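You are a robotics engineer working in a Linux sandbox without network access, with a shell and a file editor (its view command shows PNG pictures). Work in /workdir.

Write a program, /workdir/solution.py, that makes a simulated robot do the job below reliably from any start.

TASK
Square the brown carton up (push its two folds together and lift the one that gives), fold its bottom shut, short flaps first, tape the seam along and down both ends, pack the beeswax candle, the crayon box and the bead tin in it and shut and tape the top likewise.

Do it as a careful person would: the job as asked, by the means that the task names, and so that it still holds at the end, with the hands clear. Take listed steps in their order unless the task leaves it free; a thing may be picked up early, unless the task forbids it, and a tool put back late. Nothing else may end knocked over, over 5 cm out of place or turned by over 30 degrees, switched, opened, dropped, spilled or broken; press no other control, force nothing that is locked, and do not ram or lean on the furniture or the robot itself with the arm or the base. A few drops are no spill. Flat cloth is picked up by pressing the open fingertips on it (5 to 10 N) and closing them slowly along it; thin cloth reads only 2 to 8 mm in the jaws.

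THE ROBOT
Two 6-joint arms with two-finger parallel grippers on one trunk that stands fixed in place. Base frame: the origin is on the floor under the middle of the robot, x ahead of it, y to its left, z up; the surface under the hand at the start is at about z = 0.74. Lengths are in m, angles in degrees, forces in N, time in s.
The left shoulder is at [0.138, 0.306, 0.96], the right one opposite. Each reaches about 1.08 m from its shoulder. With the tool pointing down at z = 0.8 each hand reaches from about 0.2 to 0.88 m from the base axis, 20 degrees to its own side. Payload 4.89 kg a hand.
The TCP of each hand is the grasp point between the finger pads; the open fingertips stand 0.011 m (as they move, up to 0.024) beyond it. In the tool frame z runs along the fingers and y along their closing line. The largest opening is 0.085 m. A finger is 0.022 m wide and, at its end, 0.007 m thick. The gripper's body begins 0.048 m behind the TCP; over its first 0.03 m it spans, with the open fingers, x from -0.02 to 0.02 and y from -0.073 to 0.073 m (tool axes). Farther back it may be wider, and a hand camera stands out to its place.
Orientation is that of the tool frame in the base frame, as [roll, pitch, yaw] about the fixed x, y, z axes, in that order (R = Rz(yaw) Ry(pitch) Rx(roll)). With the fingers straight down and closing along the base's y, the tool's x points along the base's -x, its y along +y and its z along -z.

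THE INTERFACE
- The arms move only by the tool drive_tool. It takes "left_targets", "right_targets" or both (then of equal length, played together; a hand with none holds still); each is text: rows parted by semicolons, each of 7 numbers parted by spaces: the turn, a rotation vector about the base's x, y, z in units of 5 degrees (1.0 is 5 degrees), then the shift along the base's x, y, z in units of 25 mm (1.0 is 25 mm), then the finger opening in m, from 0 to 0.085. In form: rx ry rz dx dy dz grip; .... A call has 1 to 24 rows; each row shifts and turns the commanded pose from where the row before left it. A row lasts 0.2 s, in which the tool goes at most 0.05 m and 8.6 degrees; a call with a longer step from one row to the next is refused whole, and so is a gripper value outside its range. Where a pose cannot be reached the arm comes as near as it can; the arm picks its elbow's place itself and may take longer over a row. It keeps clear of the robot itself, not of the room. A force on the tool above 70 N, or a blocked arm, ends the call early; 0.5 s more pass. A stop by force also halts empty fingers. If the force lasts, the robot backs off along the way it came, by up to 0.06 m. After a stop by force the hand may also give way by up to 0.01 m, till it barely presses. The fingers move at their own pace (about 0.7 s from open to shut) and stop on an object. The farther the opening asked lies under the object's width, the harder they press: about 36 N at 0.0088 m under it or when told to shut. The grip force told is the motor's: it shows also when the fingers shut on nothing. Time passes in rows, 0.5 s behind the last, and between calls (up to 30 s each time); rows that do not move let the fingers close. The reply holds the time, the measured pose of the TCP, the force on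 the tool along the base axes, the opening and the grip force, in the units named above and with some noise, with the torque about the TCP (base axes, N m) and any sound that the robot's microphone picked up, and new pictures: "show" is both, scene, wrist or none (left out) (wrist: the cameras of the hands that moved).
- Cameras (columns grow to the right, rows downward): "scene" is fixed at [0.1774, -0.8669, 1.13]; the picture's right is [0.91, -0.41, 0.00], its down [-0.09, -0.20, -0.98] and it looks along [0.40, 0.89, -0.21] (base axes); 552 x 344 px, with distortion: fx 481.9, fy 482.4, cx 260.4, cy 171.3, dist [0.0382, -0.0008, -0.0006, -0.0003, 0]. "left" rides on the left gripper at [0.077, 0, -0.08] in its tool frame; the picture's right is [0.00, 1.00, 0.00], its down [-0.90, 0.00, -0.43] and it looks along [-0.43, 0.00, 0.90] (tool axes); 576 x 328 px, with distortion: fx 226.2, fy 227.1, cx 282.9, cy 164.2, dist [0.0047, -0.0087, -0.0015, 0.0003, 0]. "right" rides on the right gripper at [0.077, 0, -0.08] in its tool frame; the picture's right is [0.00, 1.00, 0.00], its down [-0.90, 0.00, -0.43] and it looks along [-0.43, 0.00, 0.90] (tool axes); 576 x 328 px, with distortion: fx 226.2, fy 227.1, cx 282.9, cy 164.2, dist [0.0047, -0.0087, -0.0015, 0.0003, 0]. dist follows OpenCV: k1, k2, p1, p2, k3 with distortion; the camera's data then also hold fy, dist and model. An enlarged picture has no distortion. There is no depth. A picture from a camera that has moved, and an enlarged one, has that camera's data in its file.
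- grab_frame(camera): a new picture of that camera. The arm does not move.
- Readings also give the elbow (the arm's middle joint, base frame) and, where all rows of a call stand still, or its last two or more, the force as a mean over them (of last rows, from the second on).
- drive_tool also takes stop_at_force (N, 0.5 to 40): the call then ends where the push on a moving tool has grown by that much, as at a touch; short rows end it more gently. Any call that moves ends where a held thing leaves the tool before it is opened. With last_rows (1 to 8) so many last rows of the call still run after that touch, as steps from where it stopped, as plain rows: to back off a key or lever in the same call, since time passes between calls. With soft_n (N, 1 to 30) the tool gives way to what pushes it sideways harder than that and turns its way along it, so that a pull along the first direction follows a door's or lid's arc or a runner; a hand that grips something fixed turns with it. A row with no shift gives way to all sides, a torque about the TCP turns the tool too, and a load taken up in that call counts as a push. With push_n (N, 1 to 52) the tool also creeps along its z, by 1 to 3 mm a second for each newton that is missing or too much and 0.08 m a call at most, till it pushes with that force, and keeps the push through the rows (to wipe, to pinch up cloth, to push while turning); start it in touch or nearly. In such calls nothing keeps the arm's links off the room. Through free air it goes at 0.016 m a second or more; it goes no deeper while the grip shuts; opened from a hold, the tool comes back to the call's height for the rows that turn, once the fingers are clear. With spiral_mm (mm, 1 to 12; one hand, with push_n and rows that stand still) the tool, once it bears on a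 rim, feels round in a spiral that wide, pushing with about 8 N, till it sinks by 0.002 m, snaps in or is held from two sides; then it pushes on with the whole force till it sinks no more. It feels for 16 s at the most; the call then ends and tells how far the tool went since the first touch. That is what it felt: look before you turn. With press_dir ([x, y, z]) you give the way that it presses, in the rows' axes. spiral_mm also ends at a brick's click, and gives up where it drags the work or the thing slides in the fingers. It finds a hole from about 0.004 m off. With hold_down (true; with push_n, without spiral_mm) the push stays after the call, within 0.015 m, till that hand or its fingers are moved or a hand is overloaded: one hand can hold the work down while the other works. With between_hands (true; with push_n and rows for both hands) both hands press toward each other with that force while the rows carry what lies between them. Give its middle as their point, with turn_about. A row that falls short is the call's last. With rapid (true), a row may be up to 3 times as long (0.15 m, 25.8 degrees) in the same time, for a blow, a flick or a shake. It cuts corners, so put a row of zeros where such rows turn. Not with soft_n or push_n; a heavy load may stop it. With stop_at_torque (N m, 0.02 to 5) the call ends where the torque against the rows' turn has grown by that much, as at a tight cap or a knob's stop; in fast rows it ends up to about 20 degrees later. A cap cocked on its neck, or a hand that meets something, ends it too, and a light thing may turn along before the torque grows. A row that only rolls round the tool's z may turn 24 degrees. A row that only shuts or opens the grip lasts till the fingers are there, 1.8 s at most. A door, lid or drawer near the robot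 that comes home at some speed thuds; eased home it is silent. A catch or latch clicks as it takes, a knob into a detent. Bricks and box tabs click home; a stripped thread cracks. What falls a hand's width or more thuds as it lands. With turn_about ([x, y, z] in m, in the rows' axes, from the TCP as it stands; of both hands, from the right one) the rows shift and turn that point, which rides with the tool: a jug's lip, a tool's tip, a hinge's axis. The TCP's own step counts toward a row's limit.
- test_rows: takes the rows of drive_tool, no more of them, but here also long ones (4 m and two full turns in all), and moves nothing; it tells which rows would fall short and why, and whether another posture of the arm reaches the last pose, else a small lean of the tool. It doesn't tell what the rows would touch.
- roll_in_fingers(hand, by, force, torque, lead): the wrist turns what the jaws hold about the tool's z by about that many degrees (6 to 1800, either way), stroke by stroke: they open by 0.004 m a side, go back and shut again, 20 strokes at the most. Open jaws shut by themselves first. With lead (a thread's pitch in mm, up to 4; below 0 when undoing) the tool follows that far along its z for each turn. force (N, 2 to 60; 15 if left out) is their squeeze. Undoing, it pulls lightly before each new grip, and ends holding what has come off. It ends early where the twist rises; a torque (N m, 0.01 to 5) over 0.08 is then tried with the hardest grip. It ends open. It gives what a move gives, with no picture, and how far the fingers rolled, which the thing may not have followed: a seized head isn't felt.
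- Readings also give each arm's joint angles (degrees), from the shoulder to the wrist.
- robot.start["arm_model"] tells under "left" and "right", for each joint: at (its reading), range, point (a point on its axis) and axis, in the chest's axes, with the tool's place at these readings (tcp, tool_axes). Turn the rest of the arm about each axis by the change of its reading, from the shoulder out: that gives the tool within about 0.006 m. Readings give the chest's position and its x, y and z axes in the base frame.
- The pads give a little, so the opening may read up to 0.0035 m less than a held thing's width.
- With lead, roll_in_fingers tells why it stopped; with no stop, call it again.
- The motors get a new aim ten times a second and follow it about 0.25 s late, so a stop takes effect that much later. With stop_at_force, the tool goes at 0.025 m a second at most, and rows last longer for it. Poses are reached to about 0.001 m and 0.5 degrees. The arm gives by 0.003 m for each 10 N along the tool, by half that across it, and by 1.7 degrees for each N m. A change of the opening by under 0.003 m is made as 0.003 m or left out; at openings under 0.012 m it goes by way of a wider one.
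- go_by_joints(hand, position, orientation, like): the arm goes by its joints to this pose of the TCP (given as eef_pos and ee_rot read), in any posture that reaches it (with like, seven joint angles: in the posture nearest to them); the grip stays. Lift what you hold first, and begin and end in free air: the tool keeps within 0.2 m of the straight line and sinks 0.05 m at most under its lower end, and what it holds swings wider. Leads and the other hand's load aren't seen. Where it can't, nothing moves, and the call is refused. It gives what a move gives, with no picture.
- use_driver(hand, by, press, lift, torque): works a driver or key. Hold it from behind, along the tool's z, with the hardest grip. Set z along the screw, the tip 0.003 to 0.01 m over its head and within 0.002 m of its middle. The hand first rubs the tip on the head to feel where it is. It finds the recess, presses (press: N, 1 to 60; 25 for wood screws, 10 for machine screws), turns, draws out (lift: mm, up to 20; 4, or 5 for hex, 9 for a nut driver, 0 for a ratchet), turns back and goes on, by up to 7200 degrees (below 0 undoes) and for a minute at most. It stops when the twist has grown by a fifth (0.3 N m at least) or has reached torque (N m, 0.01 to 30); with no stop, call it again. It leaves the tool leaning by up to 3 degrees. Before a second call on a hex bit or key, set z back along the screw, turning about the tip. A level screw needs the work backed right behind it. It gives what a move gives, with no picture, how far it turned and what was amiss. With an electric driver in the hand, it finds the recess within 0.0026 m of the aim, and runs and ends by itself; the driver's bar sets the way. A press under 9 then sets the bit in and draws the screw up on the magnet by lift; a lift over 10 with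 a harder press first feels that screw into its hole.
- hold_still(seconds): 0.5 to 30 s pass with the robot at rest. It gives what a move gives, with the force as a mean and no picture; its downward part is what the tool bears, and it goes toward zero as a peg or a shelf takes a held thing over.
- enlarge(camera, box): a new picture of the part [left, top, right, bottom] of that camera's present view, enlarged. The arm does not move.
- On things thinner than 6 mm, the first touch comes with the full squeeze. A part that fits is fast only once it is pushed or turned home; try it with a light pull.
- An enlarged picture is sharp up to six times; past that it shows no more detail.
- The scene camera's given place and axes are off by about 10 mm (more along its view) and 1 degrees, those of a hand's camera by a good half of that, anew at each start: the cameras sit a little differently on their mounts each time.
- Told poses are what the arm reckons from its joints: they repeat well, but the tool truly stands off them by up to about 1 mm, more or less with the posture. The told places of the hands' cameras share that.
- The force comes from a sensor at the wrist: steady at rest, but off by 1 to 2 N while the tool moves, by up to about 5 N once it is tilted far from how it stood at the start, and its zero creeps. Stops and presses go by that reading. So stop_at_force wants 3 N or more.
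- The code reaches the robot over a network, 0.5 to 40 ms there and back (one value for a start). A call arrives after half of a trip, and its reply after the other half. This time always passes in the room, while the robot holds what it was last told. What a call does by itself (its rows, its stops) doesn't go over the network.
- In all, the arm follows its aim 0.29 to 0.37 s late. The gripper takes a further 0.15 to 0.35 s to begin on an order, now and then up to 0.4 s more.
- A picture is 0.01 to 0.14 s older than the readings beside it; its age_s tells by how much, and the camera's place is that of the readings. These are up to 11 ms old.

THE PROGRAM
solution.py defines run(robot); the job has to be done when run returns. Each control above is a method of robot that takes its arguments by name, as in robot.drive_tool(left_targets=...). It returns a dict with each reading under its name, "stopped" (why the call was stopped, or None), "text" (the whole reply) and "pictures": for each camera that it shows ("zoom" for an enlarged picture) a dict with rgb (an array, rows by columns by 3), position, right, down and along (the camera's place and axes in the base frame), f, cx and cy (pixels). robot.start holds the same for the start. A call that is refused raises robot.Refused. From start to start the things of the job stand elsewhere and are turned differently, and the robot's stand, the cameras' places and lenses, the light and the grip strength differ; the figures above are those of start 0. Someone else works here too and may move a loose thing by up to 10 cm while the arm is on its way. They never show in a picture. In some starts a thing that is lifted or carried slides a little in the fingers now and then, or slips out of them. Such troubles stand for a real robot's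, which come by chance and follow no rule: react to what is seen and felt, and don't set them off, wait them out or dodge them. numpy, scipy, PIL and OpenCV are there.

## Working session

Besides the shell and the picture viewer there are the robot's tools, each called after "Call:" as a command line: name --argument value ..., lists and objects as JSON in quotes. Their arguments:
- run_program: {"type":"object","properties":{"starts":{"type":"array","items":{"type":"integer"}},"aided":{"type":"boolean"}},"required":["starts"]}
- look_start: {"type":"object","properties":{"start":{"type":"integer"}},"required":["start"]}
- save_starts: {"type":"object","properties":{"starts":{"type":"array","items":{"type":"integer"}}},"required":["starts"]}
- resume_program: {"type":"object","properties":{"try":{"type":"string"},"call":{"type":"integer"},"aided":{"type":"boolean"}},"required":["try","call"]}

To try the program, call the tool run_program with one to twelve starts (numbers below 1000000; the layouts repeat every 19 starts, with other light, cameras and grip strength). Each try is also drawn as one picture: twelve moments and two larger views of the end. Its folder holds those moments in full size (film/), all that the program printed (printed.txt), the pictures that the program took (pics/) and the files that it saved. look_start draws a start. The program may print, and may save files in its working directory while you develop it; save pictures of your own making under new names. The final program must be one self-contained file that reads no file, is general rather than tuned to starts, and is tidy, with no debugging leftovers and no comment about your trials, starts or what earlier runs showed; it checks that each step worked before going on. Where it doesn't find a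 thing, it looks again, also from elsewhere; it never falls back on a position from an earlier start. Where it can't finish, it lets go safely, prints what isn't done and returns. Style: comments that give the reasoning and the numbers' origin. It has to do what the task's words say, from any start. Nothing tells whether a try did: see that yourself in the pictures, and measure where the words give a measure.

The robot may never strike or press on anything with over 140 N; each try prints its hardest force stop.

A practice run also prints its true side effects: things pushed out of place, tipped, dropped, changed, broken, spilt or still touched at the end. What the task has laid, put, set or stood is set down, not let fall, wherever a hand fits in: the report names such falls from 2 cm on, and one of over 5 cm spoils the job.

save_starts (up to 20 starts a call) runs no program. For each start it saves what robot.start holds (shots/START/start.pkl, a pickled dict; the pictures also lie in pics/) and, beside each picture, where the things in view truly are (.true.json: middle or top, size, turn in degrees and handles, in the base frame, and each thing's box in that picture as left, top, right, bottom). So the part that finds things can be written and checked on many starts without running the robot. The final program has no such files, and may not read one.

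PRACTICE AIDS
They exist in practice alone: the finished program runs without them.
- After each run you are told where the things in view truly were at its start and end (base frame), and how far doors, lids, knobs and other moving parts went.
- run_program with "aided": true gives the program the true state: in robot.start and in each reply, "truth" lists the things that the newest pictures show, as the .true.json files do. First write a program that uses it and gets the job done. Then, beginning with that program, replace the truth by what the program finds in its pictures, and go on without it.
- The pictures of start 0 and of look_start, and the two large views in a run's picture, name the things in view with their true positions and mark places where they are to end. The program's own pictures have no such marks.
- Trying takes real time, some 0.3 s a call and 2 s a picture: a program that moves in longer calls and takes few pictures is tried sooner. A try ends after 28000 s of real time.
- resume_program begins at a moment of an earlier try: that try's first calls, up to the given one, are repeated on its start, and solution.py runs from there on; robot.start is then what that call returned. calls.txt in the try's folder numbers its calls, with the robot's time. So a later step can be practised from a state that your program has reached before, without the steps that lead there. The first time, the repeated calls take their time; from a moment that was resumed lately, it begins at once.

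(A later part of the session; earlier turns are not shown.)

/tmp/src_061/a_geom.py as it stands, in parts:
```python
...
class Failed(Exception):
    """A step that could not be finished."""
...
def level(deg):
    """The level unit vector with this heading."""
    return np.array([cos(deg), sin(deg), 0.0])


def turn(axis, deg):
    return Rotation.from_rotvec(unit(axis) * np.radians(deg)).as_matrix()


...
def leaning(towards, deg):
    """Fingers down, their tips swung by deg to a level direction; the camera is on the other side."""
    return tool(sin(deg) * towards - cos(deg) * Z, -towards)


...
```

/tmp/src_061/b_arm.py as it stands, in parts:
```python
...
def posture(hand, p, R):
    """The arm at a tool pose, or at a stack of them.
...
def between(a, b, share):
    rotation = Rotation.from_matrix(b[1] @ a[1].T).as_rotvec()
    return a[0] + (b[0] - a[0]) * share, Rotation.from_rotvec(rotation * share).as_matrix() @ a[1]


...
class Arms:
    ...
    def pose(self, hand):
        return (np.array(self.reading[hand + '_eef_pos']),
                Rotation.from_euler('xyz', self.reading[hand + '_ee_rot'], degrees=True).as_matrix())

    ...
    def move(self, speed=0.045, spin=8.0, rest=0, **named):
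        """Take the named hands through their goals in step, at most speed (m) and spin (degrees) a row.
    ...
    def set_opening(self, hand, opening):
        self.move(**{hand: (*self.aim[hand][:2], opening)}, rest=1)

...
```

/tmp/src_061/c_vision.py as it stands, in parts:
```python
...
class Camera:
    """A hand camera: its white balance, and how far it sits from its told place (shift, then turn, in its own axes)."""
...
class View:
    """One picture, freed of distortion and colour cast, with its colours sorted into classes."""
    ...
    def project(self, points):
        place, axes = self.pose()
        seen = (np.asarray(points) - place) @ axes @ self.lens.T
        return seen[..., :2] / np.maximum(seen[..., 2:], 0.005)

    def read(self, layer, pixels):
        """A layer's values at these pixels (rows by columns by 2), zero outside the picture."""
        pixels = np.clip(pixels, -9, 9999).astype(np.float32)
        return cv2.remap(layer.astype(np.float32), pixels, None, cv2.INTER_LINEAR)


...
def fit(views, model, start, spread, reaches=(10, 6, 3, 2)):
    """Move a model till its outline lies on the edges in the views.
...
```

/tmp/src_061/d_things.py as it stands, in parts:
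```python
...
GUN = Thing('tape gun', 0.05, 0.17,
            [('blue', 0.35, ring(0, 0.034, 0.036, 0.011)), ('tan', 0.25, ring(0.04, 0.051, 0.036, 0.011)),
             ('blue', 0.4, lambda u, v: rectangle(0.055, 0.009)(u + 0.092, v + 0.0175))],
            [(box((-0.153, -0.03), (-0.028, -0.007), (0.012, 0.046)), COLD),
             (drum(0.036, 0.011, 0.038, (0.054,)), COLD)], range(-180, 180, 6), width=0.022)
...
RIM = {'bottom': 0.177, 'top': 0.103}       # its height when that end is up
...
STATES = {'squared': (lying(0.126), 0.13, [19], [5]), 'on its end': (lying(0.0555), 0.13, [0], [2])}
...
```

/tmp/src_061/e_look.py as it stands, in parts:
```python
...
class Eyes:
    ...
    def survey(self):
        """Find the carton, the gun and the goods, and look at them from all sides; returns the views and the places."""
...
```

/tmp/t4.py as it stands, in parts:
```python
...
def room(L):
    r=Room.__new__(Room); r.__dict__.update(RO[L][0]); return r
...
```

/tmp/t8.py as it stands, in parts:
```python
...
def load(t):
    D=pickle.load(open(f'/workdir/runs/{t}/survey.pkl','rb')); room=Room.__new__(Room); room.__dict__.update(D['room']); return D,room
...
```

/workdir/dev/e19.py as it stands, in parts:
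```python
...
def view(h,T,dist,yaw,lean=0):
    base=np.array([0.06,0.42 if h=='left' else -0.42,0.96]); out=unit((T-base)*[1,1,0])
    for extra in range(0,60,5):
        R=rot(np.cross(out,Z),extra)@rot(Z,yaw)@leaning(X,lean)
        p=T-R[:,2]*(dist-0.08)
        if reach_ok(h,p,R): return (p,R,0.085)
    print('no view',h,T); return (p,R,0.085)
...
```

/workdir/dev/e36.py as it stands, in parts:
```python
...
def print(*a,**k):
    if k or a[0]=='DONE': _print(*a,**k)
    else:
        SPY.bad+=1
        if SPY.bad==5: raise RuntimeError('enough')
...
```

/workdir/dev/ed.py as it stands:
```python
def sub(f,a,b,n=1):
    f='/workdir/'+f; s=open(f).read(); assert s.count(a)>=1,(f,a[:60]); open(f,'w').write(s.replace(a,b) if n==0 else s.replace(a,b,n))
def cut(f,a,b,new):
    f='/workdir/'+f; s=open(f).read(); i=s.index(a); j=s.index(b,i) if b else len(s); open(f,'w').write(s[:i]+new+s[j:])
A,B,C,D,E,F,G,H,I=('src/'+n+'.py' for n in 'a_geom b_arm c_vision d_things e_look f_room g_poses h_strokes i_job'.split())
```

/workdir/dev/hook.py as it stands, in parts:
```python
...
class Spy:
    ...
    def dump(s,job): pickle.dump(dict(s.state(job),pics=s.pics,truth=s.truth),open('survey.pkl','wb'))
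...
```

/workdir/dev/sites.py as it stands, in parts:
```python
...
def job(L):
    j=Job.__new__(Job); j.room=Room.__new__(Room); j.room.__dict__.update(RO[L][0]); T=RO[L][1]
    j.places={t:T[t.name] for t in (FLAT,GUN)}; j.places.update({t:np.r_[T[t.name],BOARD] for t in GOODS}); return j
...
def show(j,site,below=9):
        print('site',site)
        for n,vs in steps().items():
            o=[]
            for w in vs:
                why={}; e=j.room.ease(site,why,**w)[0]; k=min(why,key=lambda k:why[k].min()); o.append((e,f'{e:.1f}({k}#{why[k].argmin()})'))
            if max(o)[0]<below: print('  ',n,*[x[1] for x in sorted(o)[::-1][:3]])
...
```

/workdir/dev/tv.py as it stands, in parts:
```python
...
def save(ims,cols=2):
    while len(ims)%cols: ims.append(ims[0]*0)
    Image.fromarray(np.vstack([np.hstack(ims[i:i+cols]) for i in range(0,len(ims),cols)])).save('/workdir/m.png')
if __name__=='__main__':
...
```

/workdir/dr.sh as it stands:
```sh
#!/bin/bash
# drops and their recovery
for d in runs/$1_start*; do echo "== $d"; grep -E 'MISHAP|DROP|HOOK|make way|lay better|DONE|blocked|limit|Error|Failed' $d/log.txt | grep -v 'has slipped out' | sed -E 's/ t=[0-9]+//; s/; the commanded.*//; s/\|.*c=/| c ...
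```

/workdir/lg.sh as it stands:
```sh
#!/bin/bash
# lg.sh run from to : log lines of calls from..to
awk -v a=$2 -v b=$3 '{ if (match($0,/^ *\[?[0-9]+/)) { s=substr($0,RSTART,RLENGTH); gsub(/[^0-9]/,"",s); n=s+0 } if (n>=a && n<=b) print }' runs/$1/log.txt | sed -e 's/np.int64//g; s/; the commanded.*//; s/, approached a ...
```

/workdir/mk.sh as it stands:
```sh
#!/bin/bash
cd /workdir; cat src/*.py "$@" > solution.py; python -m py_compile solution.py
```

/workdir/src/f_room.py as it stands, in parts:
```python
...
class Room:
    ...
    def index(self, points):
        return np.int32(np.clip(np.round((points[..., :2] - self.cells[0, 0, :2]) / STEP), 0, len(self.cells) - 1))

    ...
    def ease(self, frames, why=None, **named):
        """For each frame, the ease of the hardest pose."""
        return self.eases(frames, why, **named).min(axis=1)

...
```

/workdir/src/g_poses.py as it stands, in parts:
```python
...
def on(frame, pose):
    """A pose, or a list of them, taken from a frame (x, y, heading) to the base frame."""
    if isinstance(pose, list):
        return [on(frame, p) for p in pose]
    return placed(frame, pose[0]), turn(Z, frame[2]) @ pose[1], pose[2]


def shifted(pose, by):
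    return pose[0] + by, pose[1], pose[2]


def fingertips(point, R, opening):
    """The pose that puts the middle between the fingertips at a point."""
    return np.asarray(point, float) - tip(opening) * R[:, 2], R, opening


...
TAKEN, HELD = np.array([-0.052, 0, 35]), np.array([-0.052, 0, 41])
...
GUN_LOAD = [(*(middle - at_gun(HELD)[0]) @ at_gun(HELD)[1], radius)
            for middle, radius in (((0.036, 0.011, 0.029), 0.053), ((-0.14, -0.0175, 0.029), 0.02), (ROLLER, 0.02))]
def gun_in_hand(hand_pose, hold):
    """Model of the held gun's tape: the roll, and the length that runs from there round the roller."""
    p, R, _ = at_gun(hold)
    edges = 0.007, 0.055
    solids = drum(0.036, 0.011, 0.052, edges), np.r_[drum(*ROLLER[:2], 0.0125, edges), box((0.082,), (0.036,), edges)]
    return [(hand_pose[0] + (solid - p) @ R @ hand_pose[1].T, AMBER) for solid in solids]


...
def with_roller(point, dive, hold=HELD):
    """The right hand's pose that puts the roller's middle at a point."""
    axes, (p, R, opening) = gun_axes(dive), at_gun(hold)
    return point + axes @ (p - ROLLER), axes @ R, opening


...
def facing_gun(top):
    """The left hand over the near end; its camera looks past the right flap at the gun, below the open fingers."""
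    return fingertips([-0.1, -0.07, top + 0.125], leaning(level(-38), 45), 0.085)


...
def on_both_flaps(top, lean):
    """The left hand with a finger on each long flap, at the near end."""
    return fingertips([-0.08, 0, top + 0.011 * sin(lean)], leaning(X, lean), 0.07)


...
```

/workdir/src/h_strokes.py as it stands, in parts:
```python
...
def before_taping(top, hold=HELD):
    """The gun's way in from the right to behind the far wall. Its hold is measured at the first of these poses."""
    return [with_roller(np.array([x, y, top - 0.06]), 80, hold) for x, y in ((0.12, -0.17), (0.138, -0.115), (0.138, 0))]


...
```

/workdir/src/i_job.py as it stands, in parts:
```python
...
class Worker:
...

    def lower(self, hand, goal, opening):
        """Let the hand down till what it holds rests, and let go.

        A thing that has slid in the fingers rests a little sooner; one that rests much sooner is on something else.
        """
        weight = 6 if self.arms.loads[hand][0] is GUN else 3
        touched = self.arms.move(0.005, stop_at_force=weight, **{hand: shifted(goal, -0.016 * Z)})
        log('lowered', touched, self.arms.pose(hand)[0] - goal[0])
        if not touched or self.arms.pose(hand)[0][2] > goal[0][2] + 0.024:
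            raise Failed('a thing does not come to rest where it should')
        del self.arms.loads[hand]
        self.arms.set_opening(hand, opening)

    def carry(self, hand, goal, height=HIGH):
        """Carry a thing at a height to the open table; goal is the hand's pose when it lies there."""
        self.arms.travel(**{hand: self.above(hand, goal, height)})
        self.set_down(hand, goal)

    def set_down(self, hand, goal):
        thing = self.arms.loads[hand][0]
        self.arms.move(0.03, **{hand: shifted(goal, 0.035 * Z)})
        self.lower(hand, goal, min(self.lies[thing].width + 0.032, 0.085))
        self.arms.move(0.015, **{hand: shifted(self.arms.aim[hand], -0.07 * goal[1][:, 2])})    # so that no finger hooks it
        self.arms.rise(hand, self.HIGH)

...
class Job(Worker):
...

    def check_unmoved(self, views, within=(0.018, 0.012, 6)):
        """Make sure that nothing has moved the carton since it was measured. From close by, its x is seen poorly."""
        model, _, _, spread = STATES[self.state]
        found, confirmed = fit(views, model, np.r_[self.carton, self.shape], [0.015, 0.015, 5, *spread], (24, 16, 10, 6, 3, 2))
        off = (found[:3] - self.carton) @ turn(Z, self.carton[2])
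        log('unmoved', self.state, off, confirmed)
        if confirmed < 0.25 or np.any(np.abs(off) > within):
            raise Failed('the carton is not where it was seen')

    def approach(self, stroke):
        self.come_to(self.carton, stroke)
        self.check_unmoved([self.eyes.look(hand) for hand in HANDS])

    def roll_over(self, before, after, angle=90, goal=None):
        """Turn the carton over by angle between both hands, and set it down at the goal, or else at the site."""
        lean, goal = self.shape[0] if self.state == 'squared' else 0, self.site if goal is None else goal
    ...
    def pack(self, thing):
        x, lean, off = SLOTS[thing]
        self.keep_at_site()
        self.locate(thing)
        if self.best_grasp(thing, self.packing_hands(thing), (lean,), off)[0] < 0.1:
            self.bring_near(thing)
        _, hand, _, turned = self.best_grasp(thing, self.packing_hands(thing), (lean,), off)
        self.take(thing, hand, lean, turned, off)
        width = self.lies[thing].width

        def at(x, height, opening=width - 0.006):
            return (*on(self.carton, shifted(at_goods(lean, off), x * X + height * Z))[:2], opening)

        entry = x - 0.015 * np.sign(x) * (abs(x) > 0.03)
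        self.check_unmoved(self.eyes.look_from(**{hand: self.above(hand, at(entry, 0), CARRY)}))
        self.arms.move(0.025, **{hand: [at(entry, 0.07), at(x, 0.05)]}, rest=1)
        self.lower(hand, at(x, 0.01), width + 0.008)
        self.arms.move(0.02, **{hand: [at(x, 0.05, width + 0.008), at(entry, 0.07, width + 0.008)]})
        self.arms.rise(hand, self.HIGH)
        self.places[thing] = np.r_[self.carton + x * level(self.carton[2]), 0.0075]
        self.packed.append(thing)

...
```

```bash
cd /workdir; cp -r src /tmp/src_065; grep -h "unmoved top open" runs/06[15]_start*/log.txt | sed -E 's/.*unmoved top open//' | tr '\n' ';' | sed 's/0\.\([0-9]\)/.\1/g; s/, / /g' | cut -c1-3500; echo; grep -h "unmoved" runs/06[15]_start*/log.txt | grep -v "top open" | sed -E 's/.*unmoved //' | awk '{k=$1" "$2; if($2 ~ /\[/) k=$1; n[k]++} END{for(k in n) print k, n[k]}'
```

```text
 [-.0003 .0003 -.0838] .8823; [.0002 .0019 -.1216] .4935; [.0009 .0003 -.1378] .9731; [.0008 -.0007 -.244] .7186; [.0008 .0001 .035] .7207; [-.0002 .0014 .288] .6521; [.0065 .0001 .063] .8939; [.0017 -.0004 .1557] .7279; [.0006 -.0003 -.1185] .7694; [-.0003 -.0007 -.1116] .9973; [.0114 .0004 -.1169] .8744; [.0027 -.0013 -.2887] .665; [-.0014 .0031 -.0893] .5029; [-.0009 -.0013 -.0862] .6826; [.0005 .0013 -.2319] .9108; [.0017 -.0003 -.0857] .7462; [.001 -.0013 -.1804] .5453; [-.0003 -.0015 -.157] .5202; [.0208 -.0089 -.0882] .5275; [.0219 -.0109 -.1384] .5837; [.0199 -.0094 -.0613] .6441; [-.0006 .0008 -.0586] .728; [-.0009 -.0002 -.1099] .7277; [-.0001 -.0 -.0198] .8904; [.0008 -.0003 -.0684] .6599; [-.0001 -.0004 -.0741] .6816; [-.0018 .0004 -.0369] .9698; [.0089 -.0082 -.2122] .645; [.0009 .0013 -.0495] .6701; [-.0009 .0004 .0868] .5437; [-.0017 -.0006 -.1126] .9967; [.0159 -.0005 -.0242] .7652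; [.001 -.0004 .0717] .6963; [.0004 .0005 -.0661] .8743; [-.0053 .0005 -.2442] .424; [.0024 .0008 -.1379] .9006; [.0014 .0 -.1911] .6738; [.0 .0003 -.0667] .624; [-.0005 .0 .0654] .9957; [.0028 .0098 -.0669] .7484; [.0021 -.0002 .01] .6064;

bottom shut 11
top folded 17
on its 10
bottom folded 34
squared 24
bottom open 24
top shut 1
File "solution.py", 1
```

```bash
cd /workdir; ./dr.sh 065 | cut -c1-600
```

```text
== runs/065_start103
[73] lay better 0 1.8r;[137] ! the left hand does not reach its goal
[167] DROP at [ .7  -.52  1.  ] -> [.61 -.50 .76] -83.0 0 | c=[.66 -.20 .86] yaw=162.0;[182] lay better 1 .7r
[194] DROP at [ .47 -.57  1.04] -> [.39 -.65 .76] 134.0 176 | c=[.66 -.20 .86] yaw=162.0;[207] lay better 1 1.1r;[228] lay better 2 3.8r;[231] ! the tape gun is not where it was seen;[243] lay better 2 1.1r;[307] ! the left hand does not reach its goal;<run_path>.Failed: five attempts have failed;
== runs/065_start108
[93] DROP at [ .63 -.32  .9 ] -> [.61 -.31 .76] -65.0 0 | c=[.74 -.03 .86] yaw=177.0
[164] DROP at [ .5  -.26  .92] -> [.59 -.28 .78] -29.0 90 | c=[.73 -.04 .86] yaw=-179.0;[187] lay better 2 3.0r;[204] lay better 1 4.0r;[223] lay better 2 2.1r;[308] MISHAP pack the beeswax candle the fingers have missed the beeswax candle;HOOKED
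[456] DROP at [ .89 -.12  .98] -> [.91 -.12 .89] -64.0 84 | c=[.74 -.03 .79] yaw=-5.0;[477] ! the tape does not catch
[543] DROP at [ .55 -.33  .84] -> [.53 -.37 .76] -38.0 0 | c=[.73 -.03 .79] yaw=-4.0
[610] DROP at [ .5  -.28  .88] -> [.49 -.27 .76] -31.0 0 | c=[.74 -.03 .79] yaw=-4.0;[650] DONE;
== runs/065_start76
[127] DROP at [ .59 -.17  .85] -> [.57 -.11 .76] -2.0 0 | c=[.63 .17 .86] yaw=-179.0;[203] MISHAP pack the beeswax candle the fingers have missed the beeswax candle;[268] MISHAP pack the bead tin the carton is not where it was seen;[294] MISHAP pack the bead tin the carton is not where it was seen;<run_path>.Failed: the carton is not where it was seen;RuntimeError: enough;
== runs/065_start77
[128] DROP at [ .56 -.17  .83] -> [.58 -.16 .76] 4.0 0 | c=[.59 .20 .86] yaw=-177.0
[343] DROP at [ .48 -.11  .88] -> [.47 -.1 .76] -16.0 0 | c=[.60 .20 .79] yaw=.0;[368] lay better 1 2.6r;[371] ! back after taping the top the tape gun is not where it was seen;[380] lay better 1 2.5r;[391] ! back after taping the top a thing does not come to rest where it should;[406] lay better 1 2.5r;[425] lay better 2 1.9r;[459] DONE;
== runs/065_start78
[88] DROP at [ .65 -.21  .9 ] -> [.67 -.19 .76] -32.0 0 | c=[.65 .14 .86] yaw=171.0
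[158] DROP at [ .45 -.08  .93] -> None None None | c=[.65 .14 .86] yaw=174.0;[189] ! back after taping the bottom the tape gun is not to be seen;[204] ! back after taping the bottom the tape gun is not to be seen;[219] ! back after taping the bottom the tape gun is not to be seen;<run_path>.Failed: the tape gun is not to be seen;RuntimeError: enough;
== runs/065_start79
[125] DROP at [ .48 -.12  .9 ] -> [.50 -.10 .76] -46.0 0 | c=[.63 .17 .86] yaw=178.0;[150] lay better 1 2.9r;[190] lay better 1 4.7r;[195] ! back after taping the bottom the tape gun is not where it was seen;[210] ! back after taping the bottom the tape gun is not to be seen;<run_path>.Failed: the tape gun is not to be seen;RuntimeError: enough;
== runs/065_start80
[77] DROP at [ .7  -.19  .95] -> [.67 -.16 .76] -7.0 0 | c=[.65 .14 .86] yaw=18.0
[107] DROP at [ .78 -0.    1.06] -> None None None | c=[.65 .14 .86] yaw=18.0;[121] lay better 2 .8l;[144] lay better 0 .4r
[371] DROP at [ .63 -.29  .85] -> [.66 -.29 .76] .0 0 | c=[.64 .14 .79] yaw=.0
[395] DROP at [ .77 -.1   .98] -> [.65 -.08 .82] -175.0 90 | c=[.64 .14 .79] yaw=.0;[408] lay better 2 -.6r;[408] make way [.66 .15 -.14] .74 .14;    415 stopped in row 6 (right hand): the force on the tool passed its limit at 78 N (the readings are from;[415] ! stopped in row 6 (right hand): the force on the tool passed its limit at 78 N (the readings are from a;[425] lay better 2 -1.3r;[425] make way [.70 .19 -.11] .56 .15;    432 stopped in row 6 (right hand): the force on the tool passed its limit at 72 N (the readings are from;[432] ! stopped in row 6 (right hand): the force on the tool p
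== runs/065_start82
[77] DROP at [ .67 -.02  1.06] -> [.59 .05 .76] -152.0 0 | c=[.51 .24 .86] yaw=-168.0;[90] lay better 1 -1.1l;[90] make way [.55 .33 11.34] 2.48 .14;[109] lay better 0 3.4r
[122] DROP at [ .47 -.19  1.04] -> [.45 -.17 .76] -6.0 0 | c=[.54 .40 .87] yaw=-169.0 tilt=93
[232] DROP at [ .44 -.18  .83] -> [.45 -.14 .76] -19.0 0 | c=[.54 .22 .86] yaw=-178.0
[397] DROP at [ .49 -.18  .82] -> [.51 -.20 .76] -7.0 0 | c=[.54 .22 .79] yaw=2.0;[519] DONE;
== runs/065_start85
[77] DROP at [ .72 -.19  .92] -> [.72 -.19 .76] -1.0 0 | c=[.67 .13 .86] yaw=179.0
[304] DROP at [ .79 -.11  .98] -> [.81 -.07 .76] -98.0 176 | c=[.66 .13 .79] yaw=.0;[315] lay better 1 -1.1l;[315] make way [.66 .19 -.07] .95 .14;[333] lay better 1 .9r;[352] lay better 2 5.6r
[416] DROP at [ .67 -.25  .84] -> [.72 -.23 .76] -8.0 0 | c=[.67 .13 .79] yaw=.0
[440] DROP at [ .69 -.22  .89] -> [.71 -.29 .76] 28.0 0 | c=[.67 .13 .79] yaw=.0;[542] DONE;
== runs/065_start88
[95] DROP at [.71 .03 1.06] -> [.77 .01 .76] -62.0 176 | 90 leftT=1 leftW=88 rightB=90 rightT=-0 rightW=88 ;[109] lay better 1 -.0r;[109] make way [.54 .25 -1.19] 2.31 .14;[129] lay better 1 .5r
[142] DROP at [ .67 -.06  1.03] -> [.52 -.15 .76] -61.0 0 | =52 leftB=88 leftT=1 leftW=89 rightT=-0 rightW=89 
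[258] DROP at [ .5  -.2   .86] -> [.48 -.16 .76] -12.0 0 | c=[.60 .14 .86] yaw=171.0
[468] DROP at [ .42 -.11  .91] -> [.50 -.17 .78] -5.0 90 | c=[.59 .15 .79] yaw=-1.0;[492] lay better 2 4.4r;[509] lay better 1 5.1r;HOOKED
[521] DROP at [ .55 -.26  .87] -> [.61 -.23 .83] 26.0 104 | c=[.59 .15 .79] yaw=-1.0;[531] lay better 2 4.4r;[631] DONE;
== runs/065_start92
[76] ! the tape gun does not sit in the fingers as it should
[106] DROP at [ .67 -0.    1.02] -> [.74 .05 .76] -121.0 176 | c=[.56 .26 .86] yaw=-177.0;[119] lay better 1 1.6r;[124] ! the fingers do not get down beside the tape gun;[134] lay better 1 1.6r;[140] ! the fingers do not get down beside the tape gun;[150] lay better 1 1.6r;[156] ! the fingers do not get down beside the tape gun;<run_path>.Failed: five attempts have failed;
== runs/065_start94
[113] DROP at [ .66 -.14  .96] -> [.64 -.13 .76] -22.0 0 | c=[.63 .17 .86] yaw=174.0
[137] DROP at [ .65 -.1   .93] -> [.67 -.08 .76] -49.0 0 | c=[.63 .17 .86] yaw=173.0;[152] lay better 0 1.5r;HOOKED
[226] DROP at [ .43 -.05  .93] -> [.51 -.06 .87] -27.0 83 | c=[.62 .17 .86] yaw=179.0;[231] ! a thing does not come to rest where it should;<run_path>.Failed: a thing does not come to rest where it should;<run_path>.Failed: a thing does not come to rest where it should;
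```

```bash
cd /workdir; cat > dev/off.py <<'E'
# offline helpers: load src as a module, views of a run
import sys,pickle,re,glob,numpy as np
src=''.join(open(f).read() for f in sorted(glob.glob('/workdir/src/*.py')))
LOGS=[]
def log(*a): LOGS.append(a)
def probe(*a): pass
exec(compile(src,'src','exec'))
np.set_printoptions(precision=4,suppress=True,linewidth=200)
class Run:
    def __init__(s,name):
        s.name=name; s.d=pickle.load(open(f'/workdir/runs/{name}/survey.pkl','rb')); s.lines=open(f'/workdir/runs/{name}/log.txt').read().split('\n'); s.cams={}
        for h,(e,g) in s.d['cams'].items():
            c=s.cams[h]=Camera.__new__(Camera); c.error,c.gains=e,g
    def pics(s,*ns): return [p for p in s.d['pics'] if p['n'] in ns and p['cam'] in s.cams]
    def views(s,*ns): return [View(p,s.cams[p['cam']]) for p in s.pics(*ns)]
    def events(s,key):
        for l in s.lines:
            m=re.match(r'\[(\d+) t=\d+\] (.*)',l)
            if m and re.match(key,m[2]): yield int(m[1]),m[2]
def lst(t,k=0): return np.array(eval(re.findall(r'\[[^\[\]]*\]',t)[k]))
def draw(view,solids,col=(255,0,0),im=None):
    im=np.uint8(np.clip(view.rgb,0,255)).copy() if im is None else im
    for s in solids: cv2.polylines(im,[cv2.convexHull(np.int32(np.clip(view.project(s),-9999,9999)*16))],True,col,1,cv2.LINE_AA,4)
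    return im
def montage(ims,cols,scale=1,out='/workdir/m.png'):
    ims=[cv2.resize(i,None,fx=scale,fy=scale,interpolation=cv2.INTER_AREA) for i in ims]
    while len(ims)%cols: ims.append(0*ims[0])
    cv2.imwrite(out,np.vstack([np.hstack(ims[i:i+cols]) for i in range(0,len(ims),cols)])[...,::-1])
def label(im,t): cv2.putText(im,t,(4,18),cv2.FONT_HERSHEY_SIMPLEX,.6,(255,255,0),2); return im
E
cat > dev/t_unm.py <<'E'
exec(open('/workdir/dev/off.py').read())
rng=np.random.default_rng(0); rows=[]
for d in sorted(glob.glob('/workdir/runs/06[15]_start*')):
    r=Run(d.split('/')[-1]); cur=None
    for n,t in r.events('carton|unmoved'):
        if t.startswith('carton'):
            if float(t.split()[-1])>.5: cur=lst(t)
            continue
        state=t[8:t.index('[')].strip(); V=r.views(n) 
        p=r.pics(n-1)
        if p and p[0]['cam']=='left' and r.pics(n)[0]['cam']=='right' and state!='top open': V=r.views(n-1,n)
        if cur is None or len(cur)!=3+len(STATES[state][2]): continue
        model,_,_,spread=STATES[state]; o=[]
        for k in range(2):
            e=cur+ (np.r_[rng.uniform(.025,.06)*level(rng.uniform(0,360)),np.zeros(len(cur)-3)] if k else 0)
            stays=fit(V,model,e,[.001,.001,.4,*spread],(6,3,2))
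            f,c=fit(V,model,e,[.015,.015,5,*spread],(24,16,10,6,3,2))
            o+=[stays[1],c,np.linalg.norm((f-e)[:2])]
        rows.append((r.name,n,state,len(V),o))
pickle.dump(rows,open('/tmp/unm.pkl','wb'))
for st in sorted({(r[2],r[3]) for r in rows}):
    a=np.array([r[4] for r in rows if (r[2],r[3])==st])
    print(st,len(a),'unmoved: stays min %.2f, gain max %.2f, off max %.3f'%(a[:,0].min(),(a[:,1]-a[:,0]).max(),a[:,2].max()),'| moved: stays',np.round(np.sort(a[:,3])[::-1][:6],2))
for r in rows:
    if r[4][2]>.008 or r[4][3]>.3: print(r[:4],np.round(r[4],3))
E
time python dev/t_unm.py
```

```text
('bottom folded', 1) 27 unmoved: stays min 0.44, gain max 0.06, off max 0.011 | moved: stays [0.52 0.48 0.28 0.25 0.17 0.07]
('bottom folded', 2) 7 unmoved: stays min 0.30, gain max 0.04, off max 0.005 | moved: stays [0.21 0.2  0.18 0.17 0.12 0.06]
('bottom open', 2) 24 unmoved: stays min 0.55, gain max 0.11, off max 0.003 | moved: stays [0.34 0.27 0.22 0.19 0.19 0.17]
('bottom shut', 1) 1 unmoved: stays min 0.72, gain max 0.01, off max 0.003 | moved: stays [0.49]
('bottom shut', 2) 10 unmoved: stays min 0.52, gain max 0.10, off max 0.006 | moved: stays [0.28 0.25 0.24 0.24 0.15 0.11]
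('on its end', 2) 10 unmoved: stays min 0.48, gain max 0.19, off max 0.008 | moved: stays [0.14 0.13 0.13 0.09 0.07 0.06]
('squared', 2) 24 unmoved: stays min 0.51, gain max 0.03, off max 0.006 | moved: stays [0.22 0.19 0.14 0.13 0.13 0.13]
('top folded', 1) 9 unmoved: stays min 0.56, gain max 0.04, off max 0.002 | moved: stays [0.61 0.55 0.06 0.04 0.02 0.02]
('top folded', 2) 8 unmoved: stays min 0.41, gain max 0.03, off max 0.004 | moved: stays [0.22 0.17 0.16 0.13 0.07 0.05]
('top open', 1) 41 unmoved: stays min 0.45, gain max 0.04, off max 0.024 | moved: stays [0.55 0.35 0.34 0.28 0.27 0.26]
('top shut', 1) 1 unmoved: stays min 0.80, gain max -0.04, off max 0.003 | moved: stays [0.]
('061_start69', 239, 'bottom shut', 1) [0.725 0.738 0.003 0.486 0.723 0.029]
('061_start69', 575, 'top folded', 1) [0.695 0.71  0.002 0.608 0.675 0.052]
('061_start73', 291, 'top open', 1) [0.866 0.881 0.011 0.55  0.837 0.015]
('061_start84', 145, 'bottom folded', 1) [0.474 0.532 0.011 0.518 0.537 0.04 ]
('065_start108', 272, 'on its end', 2) [0.55  0.665 0.008 0.038 0.454 0.054]
('065_start76', 245, 'top open', 1) [0.648 0.52  0.001 0.355 0.27  0.021]
('065_start76', 268, 'top open', 1) [0.838 0.521 0.024 0.036 0.05  0.016]
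('065_start76', 294, 'top open', 1) [0.829 0.605 0.024 0.024 0.072 0.01 ]
('065_start76', 320, 'top open', 1) [0.82  0.644 0.022 0.034 0.357 0.003]
('065_start80', 173, 'bottom folded', 1) [0.582 0.576 0.001 0.484 0.583 0.056]
('065_start82', 49, 'bottom open', 2) [0.773 0.766 0.001 0.339 0.612 0.039]
('065_start82', 355, 'top open', 1) [0.843 0.766 0.015 0.007 0.103 0.011]
('065_start85', 262, 'top open', 1) [0.891 0.9   0.003 0.343 0.348 0.003]
('065_start85', 465, 'top folded', 1) [0.732 0.769 0.001 0.549 0.769 0.056]
('065_start88', 378, 'top open', 1) [0.864 0.719 0.01  0.016 0.079 0.024]
real	1m1.873s
user	0m57.741s
sys	0m2.230s
```

```bash
cd /workdir; cat > /tmp/e1.py <<'E'
import sys; sys.path.insert(0,'/workdir/dev')
from ed import *
cut(I,'    def check_unmoved(','    def approach(','''    def check_unmoved(self, views, within=(0.018, 0.012, 6)):
        """Make sure that nothing has moved the carton since it was measured.

        A close view shows few of its edges, which other places may fit as well; so the old place is tried first.
        """
        model, _, _, spread = STATES[self.state]
        expected = np.r_[self.carton, self.shape]
        stays = fit(views, model, expected, [0.001, 0.001, 0.4, *spread], (6, 3, 2))[1]
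        found, confirmed = fit(views, model, expected, [0.015, 0.015, 5, *spread], (24, 16, 10, 6, 3, 2))
        off = (found[:3] - self.carton) @ turn(Z, self.carton[2])
        log('unmoved', self.state, off, confirmed, stays)
        if stays < max(0.4, confirmed) and (confirmed < 0.25 or np.any(np.abs(off) > within)):
            raise Failed('the carton is not where it was seen')

''')
cut(I,'    def lower(self','    def carry(self','''    def lower(self, hand, goal):
        """Let the hand down till what it holds rests; returns how much sooner than at the goal that was."""
        weight = 6 if self.arms.loads[hand][0] is GUN else 3
        touched = self.arms.move(0.005, stop_at_force=weight, **{hand: shifted(goal, -0.016 * Z)})
        log('lowered', touched, self.arms.pose(hand)[0] - goal[0])
        if not touched:
            raise Failed('a thing does not come to rest where it should')
        return self.arms.pose(hand)[0][2] - goal[0][2]

    def release(self, hand, opening):
        del self.arms.loads[hand]
        self.arms.set_opening(hand, opening)

''')
cut(I,'    def set_down(self','        self.arms.move(0.015, **{hand: shifted(self.arms.aim','''    def set_down(self, hand, goal):
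        """A thing that has turned in the fingers hangs lower, so the hand feels its way down from the start."""
        if not self.arms.move(0.03, stop_at_force=10, **{hand: shifted(goal, 0.034 * Z)}):
            self.lower(hand, goal)
        self.release(hand, min(self.lies[self.arms.loads[hand][0]].width + 0.032, 0.085))
''')
sub(I,'''        self.lower(hand, at(x, 0.01), width + 0.008)
''','''        if self.lower(hand, at(x, 0.01)) > 0.024:       # more than it can have slid in the fingers
            raise Failed(f'the {thing.name} meets something on its way into the carton')
        self.release(hand, width + 0.008)
''')
E
python /tmp/e1.py; ./lg.sh 065_start103 118 140 200; ./lg.sh 065_start103 0 12 200 | grep -E "site|calib"
```

```text
[121 t=214] carton bottom folded [0.6613, -0.3339, 0.295, 0.4437, 45.9122, 44.0688, 87.0, 86.9102] 0.7556
      true: backB=42 backT=2 backW=91 frontB=47 frontT=1 leftB=87 leftT=0 leftW=89 rightB=87 rightT=0 rightW=89 c=[0.661, -0.258, 0.866] yaw=-180.0 tilt=90
[124 t=222] measure tape gun [0.4623, -0.6313, -68.8888] [-0.0003, -0.0018, -2.8888] 0.9872
[124 t=222] measure tape gun [0.4374, -0.661, -68.2355] [-0.0302, -0.0265, -20.2355] 0.9211
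[124 t=222] measure tape gun [0.4491, -0.6281, -69.4179] [0.0114, 0.0064, 2.5821] 0.477
[124 t=222] recognise tape gun [[[0.4623, -0.6313, -68.8888], 0.9673], [[0.4374, -0.661, -68.2355], 0.6998], [[0.4491, -0.6281, -69.4179], 0.4059]]
[124 t=222] place for gun right [0.4626, -0.6295, -68.3021] [0.03, 0.0, -20.0] 0.7137 0.7137
[127 t=228] measure tape gun [0.4628, -0.6325, -68.2643] [0.0005, -0.0012, 0.6245] 0.9252
[127 t=228] measure tape gun [0.4626, -0.6318, -68.2815] [0.0002, -0.0006, 0.6073] 0.9336
[130 t=234] gripped tape gun 0.022
[132 t=238] carton bottom folded [0.6617, -0.3351, -0.0832, -0.2539, 44.6852, 46.8271, 86.925, 86.9965] 0.8136
      true: backB=42 backT=2 backW=91 frontB=47 frontT=1 leftB=87 leftW=89 rightB=87 rightT=0 rightW=89 c=[0.661, -0.258, 0.866] yaw=-180.0 tilt=90
[132 t=238] STEP gun
[133 t=240] skim [0.02, 0.0, 0.0, 0.0, 0.0, 0.0, 0.0, 0.0, 0.0, 0.0, 0.0, 0.0, 0.0] [0.8, 1.6, 1.4, 1.5, 1.6, 1.5, 1.3, 1.0, 1.1, 1.3, 1.8, 2.8, 2.7]
[136 t=246] unmoved bottom folded [0.0002, 0.002, 0.397] 0.7004
[136 t=246] hold [-0.0533, -0.0019, 41.6458] 0.6071
    137 left hand out of reach: row 2 (row 2: the arm would meet the other arm; short by 0.007 m and 3.0 degrees)
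[137 t=248] MISHAP tape the bottom the left hand does not reach its goal
    138 left hand out of reach: row 1 (row 1: the arm would meet the other arm; short by 0.011 m and 0.0 degrees)
```

```bash
cd /workdir; cat dev/t_skim.py; grep -n "^13[3-8]\b" runs/065_start103/calls.txt | cut -c1-400
```

```text
import sys; sys.path.insert(0,'/workdir/dev')
from sites import *
import sites as M
out={}
for L in (list(map(int,sys.argv[1:])) or range(19)):
    j=job(L); S.log=lambda *a:None; j.site=j.carton=choose(j); print(L,'ease %.2f'%j.site_ease(j.site[None])[0],end=' '); show(j,j.site,0.9); out[L]=j.site
pickle.dump(out,open('/tmp/sites_new.pkl','wb'))
133:133 239.6 s drive_tool
134:134 244.5 s drive_tool
135:135 246.3 s drive_tool
136:136 246.3 s grab_frame
137:137 248.2 s drive_tool
138:138 249.1 s drive_tool
```

```bash
cd /workdir; cat dev/sites.py; head -c 1500 runs/065_start103/log.txt | grep -E "site" ; grep -c . runs/065_start103/log.txt; grep -E "site ease|keep|variants" runs/065_start103/log.txt; time python dev/t_skim.py 8 13
```

```text
import sys,os; os.chdir('/tmp'); sys.path.insert(0,'/workdir')
import solution as S
from solution import *
RO=pickle.load(open('/workdir/dev/rooms.pkl','rb')); sites=pickle.load(open('/workdir/dev/sites.pkl','rb'))
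S.log=lambda *a:print(*map(fmt,a))
def job(L):
    j=Job.__new__(Job); j.room=Room.__new__(Room); j.room.__dict__.update(RO[L][0]); T=RO[L][1]
    j.places={t:T[t.name] for t in (FLAT,GUN)}; j.places.update({t:np.r_[T[t.name],BOARD] for t in GOODS}); return j
def steps():
        steps = {f'tape {e} {part}':[taping_ends(rim, part, v) for v in variants] for e,rim in RIM.items() for part, variants in enumerate(TAPINGS)}
        steps.update({f'roll {heights}':[ends(rolling(*heights, slope)) for slope in SLOPES] for heights in ((0.1135, 0.0555), (0.12, 0.12))})
        steps['sq']=[ends(squaring(lean)) for lean in (0, 30)]
        steps.update({f'crease {e}':[ends(creasing(rim, variant)) for variant in CREASINGS] for e,rim in RIM.items()}); return steps
def show(j,site,below=9):
        print('site',site)
        for n,vs in steps().items():
            o=[]
            for w in vs:
                why={}; e=j.room.ease(site,why,**w)[0]; k=min(why,key=lambda k:why[k].min()); o.append((e,f'{e:.1f}({k}#{why[k].argmin()})'))
            if max(o)[0]<below: print('  ',n,*[x[1] for x in sorted(o)[::-1][:3]])
if __name__=='__main__':
  for L in map(int,sys.argv[1:]):
    j=job(L); t=time.time(); j.site=j.choose_site(); print(L,time.time()-t); show(j,j.site,1.0)
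def choose(j):
        coarse = box(np.arange(-0.2, 0.21, 0.01), np.arange(-0.2, 0.21, 0.02), range(-50, 31, 10))
        fine = box(np.arange(-0.012, 0.013, 0.003), np.arange(-0.02, 0.021, 0.005), range(-4, 5, 2))
        return j.best_site(j.best_site(j.places[FLAT] * [1, 1, 0] + coarse) + fine)
[14 t=18] site ease -0.0219 [0.6557, -0.3239, 0.0]
[14 t=18] site ease 0.3154 [0.6617, -0.3339, 0.0]
223
[14 t=18] site ease -0.0219 [0.6557, -0.3239, 0.0]
[14 t=18] site ease 0.3154 [0.6617, -0.3339, 0.0]
[55 t=99] keep -0.0645 0.3042
[90 t=161] keep -0.3184 0.3042
[154 t=281] keep 0.251 0.3042
[260 t=466] keep -99.0 0.3042
8 ease 0.31 Traceback (most recent call last):
  File "/workdir/dev/t_skim.py", line 6, in <module>
    j=job(L); S.log=lambda *a:None; j.site=j.carton=choose(j); print(L,'ease %.2f'%j.site_ease(j.site[None])[0],end=' '); show(j,j.site,0.9); out[L]=j.site
                                                                                                                          ~~~~^^^^^^^^^^^^^^
  File "/workdir/dev/sites.py", line 15, in show
    print('site',site)
    ~~~~~^^^^^^^^^^^^^
  File "/workdir/solution.py", line 2000, in print
    SPY.bad+=1
    ^^^
NameError: name 'SPY' is not defined. Did you mean: 'Spy'?

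real	0m4.883s
user	0m4.423s
sys	0m0.495s
```

```bash
cd /workdir; ./mk.sh dev/hook.py; cat > /tmp/t.py <<'E'
import sys; sys.path.insert(0,'/workdir/dev')
from sites import *
j=job(8); site=np.array([0.6617,-0.3351,-0.08]); show(j,site,0.9)
for end in RIM:
  top=RIM[end]+.0045
  for lean in (40,60,75):
    L=[facing_gun(top),shifted(on_both_flaps(top,lean),.065*Z),shifted(on_both_flaps(top,lean),.03*Z),on_both_flaps(top,lean)]
    R=before_taping(top)+[with_roller(np.array([x,0,top+z]),a) for x,z,a in ((0.135,-.06,100),(.128,.006,100),(.135,-.06,90),(.128,.006,90),(.05,.012,60))]
    print(end,lean)
    for l in L:
        why={}; j.room.ease(site,why,left=[l]*len(R),right=R,load=GUN_LOAD); print('  ',np.round(why['arms'],1),'left reach %.1f'%why['left reach'][0])
  print(np.round(why['right reach'],1))
E
python /tmp/t.py; grep -h variants runs/06*_start*/log.txt | cut -d' ' -f4- | sort | uniq -c
```

```text
site [ 0.6617 -0.3351 -0.08  ]
   tape bottom 0 0.3(arms#3) 0.1(arms#3) -4.4(arms#4)
   tape top 1 0.3(right itself#0) 0.3(right itself#0) -3.1(right itself#0)
   crease bottom 0.5(arms#0) 0.5(arms#0) -1.8(arms#0)
bottom 40
   [ 1.  -0.  -0.3 -4.9 -5.1 -3.5 -3.   4.3] left reach 2.6
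   [ 0.3 -0.4  0.2 -7.3 -7.2 -3.5 -2.9  2.9] left reach 2.3
   [ 1.3  1.3  2.  -5.9 -6.2 -1.5 -0.9  4. ] left reach 2.5
   [ 1.9  1.9  3.1 -4.3 -4.7  0.3  0.9  5.3] left reach 2.6
bottom 60
   [ 1.  -0.  -0.3 -4.9 -5.1 -3.5 -3.   4.3] left reach 2.6
   [-1.2 -1.4 -0.1 -6.1 -6.3 -2.8 -2.4  4.1] left reach 2.5
   [ 0.3  0.1  1.3 -5.3 -5.8 -1.4 -1.   4.5] left reach 2.5
   [ 1.3  1.6  2.5 -3.9 -4.4  0.1  0.5  4.1] left reach 2.5
bottom 75
   [ 1.  -0.  -0.3 -4.9 -5.1 -3.5 -3.   4.3] left reach 2.6
   [-0.4 -0.   1.5 -4.8 -5.3 -1.  -0.6  3.1] left reach 1.9
   [ 0.1  0.4  1.9 -2.6 -3.1  0.8  1.   3.1] left reach 1.9
   [ 0.9  1.2  2.7 -0.6 -1.1  1.4  1.6  3.4] left reach 1.9
[2.7 2.6 2.4 1.4 0.6 2.6 2.5 2. ]
top 40
   [ 2.6  2.1  2.1 -3.8 -3.4 -0.8  0.3  4.3] left reach 2.9
   [ 1.6  1.5  2.5 -3.8 -3.2  0.1  1.2  2.9] left reach 2.6
   [ 2.7  2.6  3.7 -1.8 -1.3  1.3  2.2  4. ] left reach 2.7
   [ 3.6  3.7  4.4 -0.9 -0.3  2.5  3.4  5.3] left reach 2.8
top 60
   [ 2.6  2.1  2.1 -3.8 -3.4 -0.8  0.3  4.3] left reach 2.9
   [ 1.1  1.4  2.3 -3.4 -2.8 -0.   0.9  4. ] left reach 2.5
   [ 1.7  2.   3.3 -1.3 -0.7  2.   2.8  3.9] left reach 2.5
   [2.5 2.8 4.1 0.5 1.1 3.  3.5 4.1] left reach 2.5
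top 75
   [ 2.6  2.1  2.1 -3.8 -3.4 -0.8  0.3  4.3] left reach 2.9
   [ 0.9  1.2  2.5 -0.1  0.1  1.4  1.8  3.6] left reach 1.9
   [2.3 2.5 3.8 1.  1.3 2.6 3.1 4.5] left reach 1.9
   [3.7 3.9 5.1 2.3 2.6 3.9 4.4 5. ] left reach 1.9
[2.7 2.6 2.4 2.1 1.7 2.6 2.6 2. ]
      7 100 40 25 -90
     14 100 40 38 -90
     10 90 40 25 -90
      9 90 40 38 -90
```

```bash
cd /workdir; cat > /tmp/t.py <<'E'
import sys; sys.path.insert(0,'/workdir/dev')
from sites import *
j=job(8); site=np.array([0.6617,-0.3351,-0.08])
top=RIM['bottom']+.0045
R=before_taping(top)
def path(*ps,r=R[0]):
    L=[(*between(a,b,s),b[2]) for a,b in zip(ps,ps[1:]) for s in np.linspace(0,1,6)]
    why={}; j.room.ease(site,why,left=L,right=[r]*len(L),load=GUN_LOAD); print(np.round(why['arms'],1))
f=on_both_flaps(top,40)
path(facing_gun(top),shifted(f,.065*Z),f)
path(facing_gun(top),shifted(f,[.03,0,.065]),f)
path(facing_gun(top),shifted(f,[.05,0,.065]),f)
path(facing_gun(top),shifted(f,[.03,0,.065]),shifted(f,[.01,0,.04]),f)
for fg in (fingertips([-0.08, -0.06, top + 0.125], leaning(level(-38), 45), 0.085),fingertips([-0.09, -0.05, top + 0.125], leaning(level(-45), 45), 0.085)):
    path(fg,shifted(f,[.03,0,.065]),f)
l=on(site,facing_gun(top)); r=on(site,R[0])
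print(posture('left',*l[:2])[2]); print(posture('right',*r[:2])[2])
E
python /tmp/t.py
```

```text
[1.  0.7 0.4 0.3 0.2 0.3 0.3 0.9 1.2 1.4 1.6 1.9]
[1.  0.9 0.8 0.8 1.  1.3 1.3 1.6 2.  2.1 2.  1.9]
[1.  1.  1.  1.2 1.6 2.1 2.1 2.2 2.4 2.6 2.2 1.9]
[1.  0.9 0.8 0.8 1.  1.3 1.3 1.4 1.4 1.5 1.6 1.8 1.8 1.8 1.8 1.8 1.8 1.9]
[2.2 1.8 1.5 1.3 1.2 1.3 1.3 1.6 2.  2.1 2.  1.9]
[3.7 3.  2.3 1.8 1.4 1.3 1.3 1.6 2.  2.1 2.  1.9]
[[ 0.4208 -0.2946  1.2254]
 [ 0.378  -0.2367  1.156 ]
 [ 0.4859 -0.1571  1.156 ]
 [ 0.4171 -0.064   1.177 ]
 [ 0.3484  0.0291  1.198 ]
 [ 0.149   0.0737  1.2259]
 [ 0.0821  0.1644  1.1355]
 [ 0.0171  0.2524  1.0478]
 [-0.0478  0.3404  0.96  ]
 [ 0.06    0.42    0.96  ]]
[[ 0.7502 -0.6859  1.2132]
 [ 0.6727 -0.6384  1.2549]
 [ 0.6026 -0.7526  1.2549]
 [ 0.5032 -0.6917  1.27  ]
 [ 0.4038 -0.6307  1.2852]
 [ 0.3412 -0.4352  1.3053]
 [ 0.2694 -0.3912  1.1879]
 [ 0.1997 -0.3485  1.074 ]
 [ 0.13   -0.3058  0.96  ]
 [ 0.06   -0.42    0.96  ]]
```

```bash
cd /workdir; cat > dev/t_hold.py <<'E'
exec(open('/workdir/dev/off.py').read())
cases=[]
for d in sorted(glob.glob('/workdir/runs/06[2-9]_start*')):
    try: r=Run(d.split('/')[-1])
    except Exception: continue
    for n,t in r.events('hold '):
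        p=r.pics(n)[0]; rd=p['reading']; pose=(np.array(rd['right_eef_pos']),Rotation.from_euler('xyz',rd['right_ee_rot'],degrees=True).as_matrix())
        i=[k for k,l in enumerate(r.lines) if l.startswith(f'[{n} t') and 'hold' in l][0]; true=None
        for l in r.lines[i+1:i+16]:
            if 'MISHAP' in l: break
            if 'true hold' in l: true=np.array(l.split('[')[1].split(']')[0].split(),float); break
        cases.append((r.name,n,r.views(n)[0],pose,lst(t),float(t.split()[-1]),true))
if __name__=='__main__':
    print(len(cases)); ims=[]
    for name,n,v,pose,h,c,true in cases:
        if c<.5 or abs(h[1])>.006 or len(ims)<2: ims.append(label(draw(v,[s for s,_ in gun_in_hand(pose,h)]),f'{name} {n} {c:.2f}'))
    print(len(ims)); montage(ims[:6],2,1)
E
python dev/t_hold.py
```

```text
25
4
```

View /workdir/m.png

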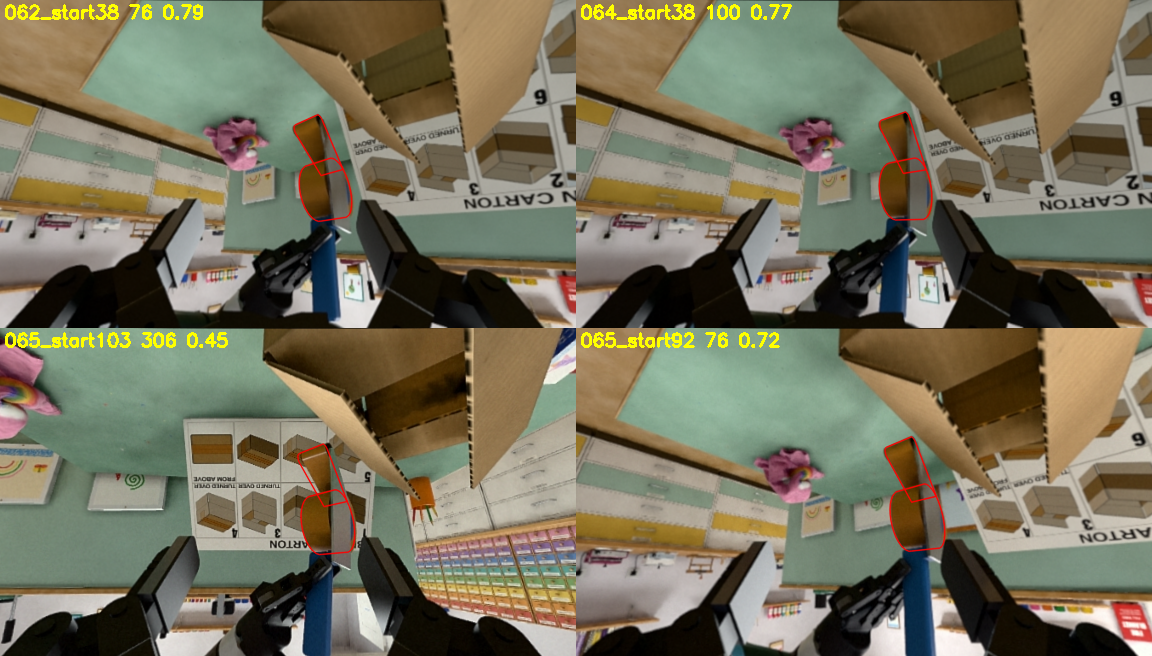

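```bash
cd /workdir; cat > /tmp/t.py <<'E'
__name__='x'; exec(open('/workdir/dev/t_hold.py').read())
ims=[]
for name,n,v,pose,h,c,true in cases:
    print(name,n,h,c,true)
    if name in('065_start92','065_start103','062_start38'):
        im=draw(v,[s for s,_ in gun_in_hand(pose,HELD)],(0,255,255)); im=draw(v,[s for s,_ in gun_in_hand(pose,h)],im=im)
        ims.append(cv2.resize(im[90:328,260:400],None,fx=2.2,fy=2.2,interpolation=cv2.INTER_CUBIC))
montage(ims,5)
E
python /tmp/t.py
```

```text
062_start38 76 [-0.0559 -0.0011 36.6257] 0.7905 [-0.0536  0.0021 35.9   ]
064_start38 100 [-0.0553 -0.0034 43.4713] 0.7697 None
064_start38 262 [-0.0582 -0.0024 36.35  ] 0.7771 [-0.056   0.0006 34.9   ]
065_start103 136 [-0.0533 -0.0019 41.6458] 0.6071 None
065_start103 306 [-0.0534  0.0034 39.2343] 0.4538 None
065_start108 116 [-0.0511 -0.0001 42.5446] 0.7264 [-0.051  -0.0023 42.6   ]
065_start108 449 [-0.0508 -0.0002 42.149 ] 0.7327 [-0.0867  0.0023 36.3   ]
065_start108 566 [-0.0504 -0.0013 41.9222] 0.7171 [-0.0501 -0.0022 42.    ]
065_start76 76 [-0.0529 -0.0012 44.022 ] 0.8174 [-0.0545 -0.0011 43.1   ]
065_start77 75 [-0.0585 -0.0032 43.067 ] 0.7703 [-0.0619 -0.0011 43.    ]
065_start77 292 [-0.057  -0.0036 43.8364] 0.7676 [-0.0582 -0.0004 42.7   ]
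065_start78 111 [-0.0541 -0.0043 43.5835] 0.8315 [-0.053  -0.0015 43.2   ]
065_start79 76 [-0.0562 -0.0031 43.5533] 0.7741 [-0.0538 -0.0011 43.1   ]
065_start80 100 [-0.0564 -0.0007 41.0815] 0.7846 None
065_start80 173 [-0.0694 -0.0001 41.2791] 0.7587 [-0.0651 -0.0009 41.8   ]
065_start82 181 [-0.0541  0.0004 41.331 ] 0.7411 [-0.052  -0.0022 42.6   ]
065_start82 441 [-0.0541  0.0002 41.3972] 0.7532 [-0.0521 -0.0017 42.3   ]
065_start85 100 [-0.0554 -0.0013 41.1172] 0.8795 [-0.0548 -0.0024 41.2   ]
065_start85 465 [-0.0557 -0.0007 41.3978] 0.9699 [-0.0544 -0.0024 42.1   ]
065_start88 88 [-0.0546 -0.0031 43.5385] 0.8273 None
065_start88 203 [-0.0555  0.0004 42.0715] 0.8466 [-0.0528 -0.0021 42.6   ]
065_start88 419 [-0.0546 -0.0028 43.2125] 0.9275 [-0.0526 -0.0013 43.    ]
065_start88 560 [-0.0539 -0.0003 40.811 ] 0.9331 [-0.0522 -0.0021 41.2   ]
065_start92 76 [-0.0602  0.0215 39.8422] 0.7169 None
065_start94 181 [-0.0559 -0.0026 42.2763] 0.7978 [-0.053  -0.0013 41.9   ]
```

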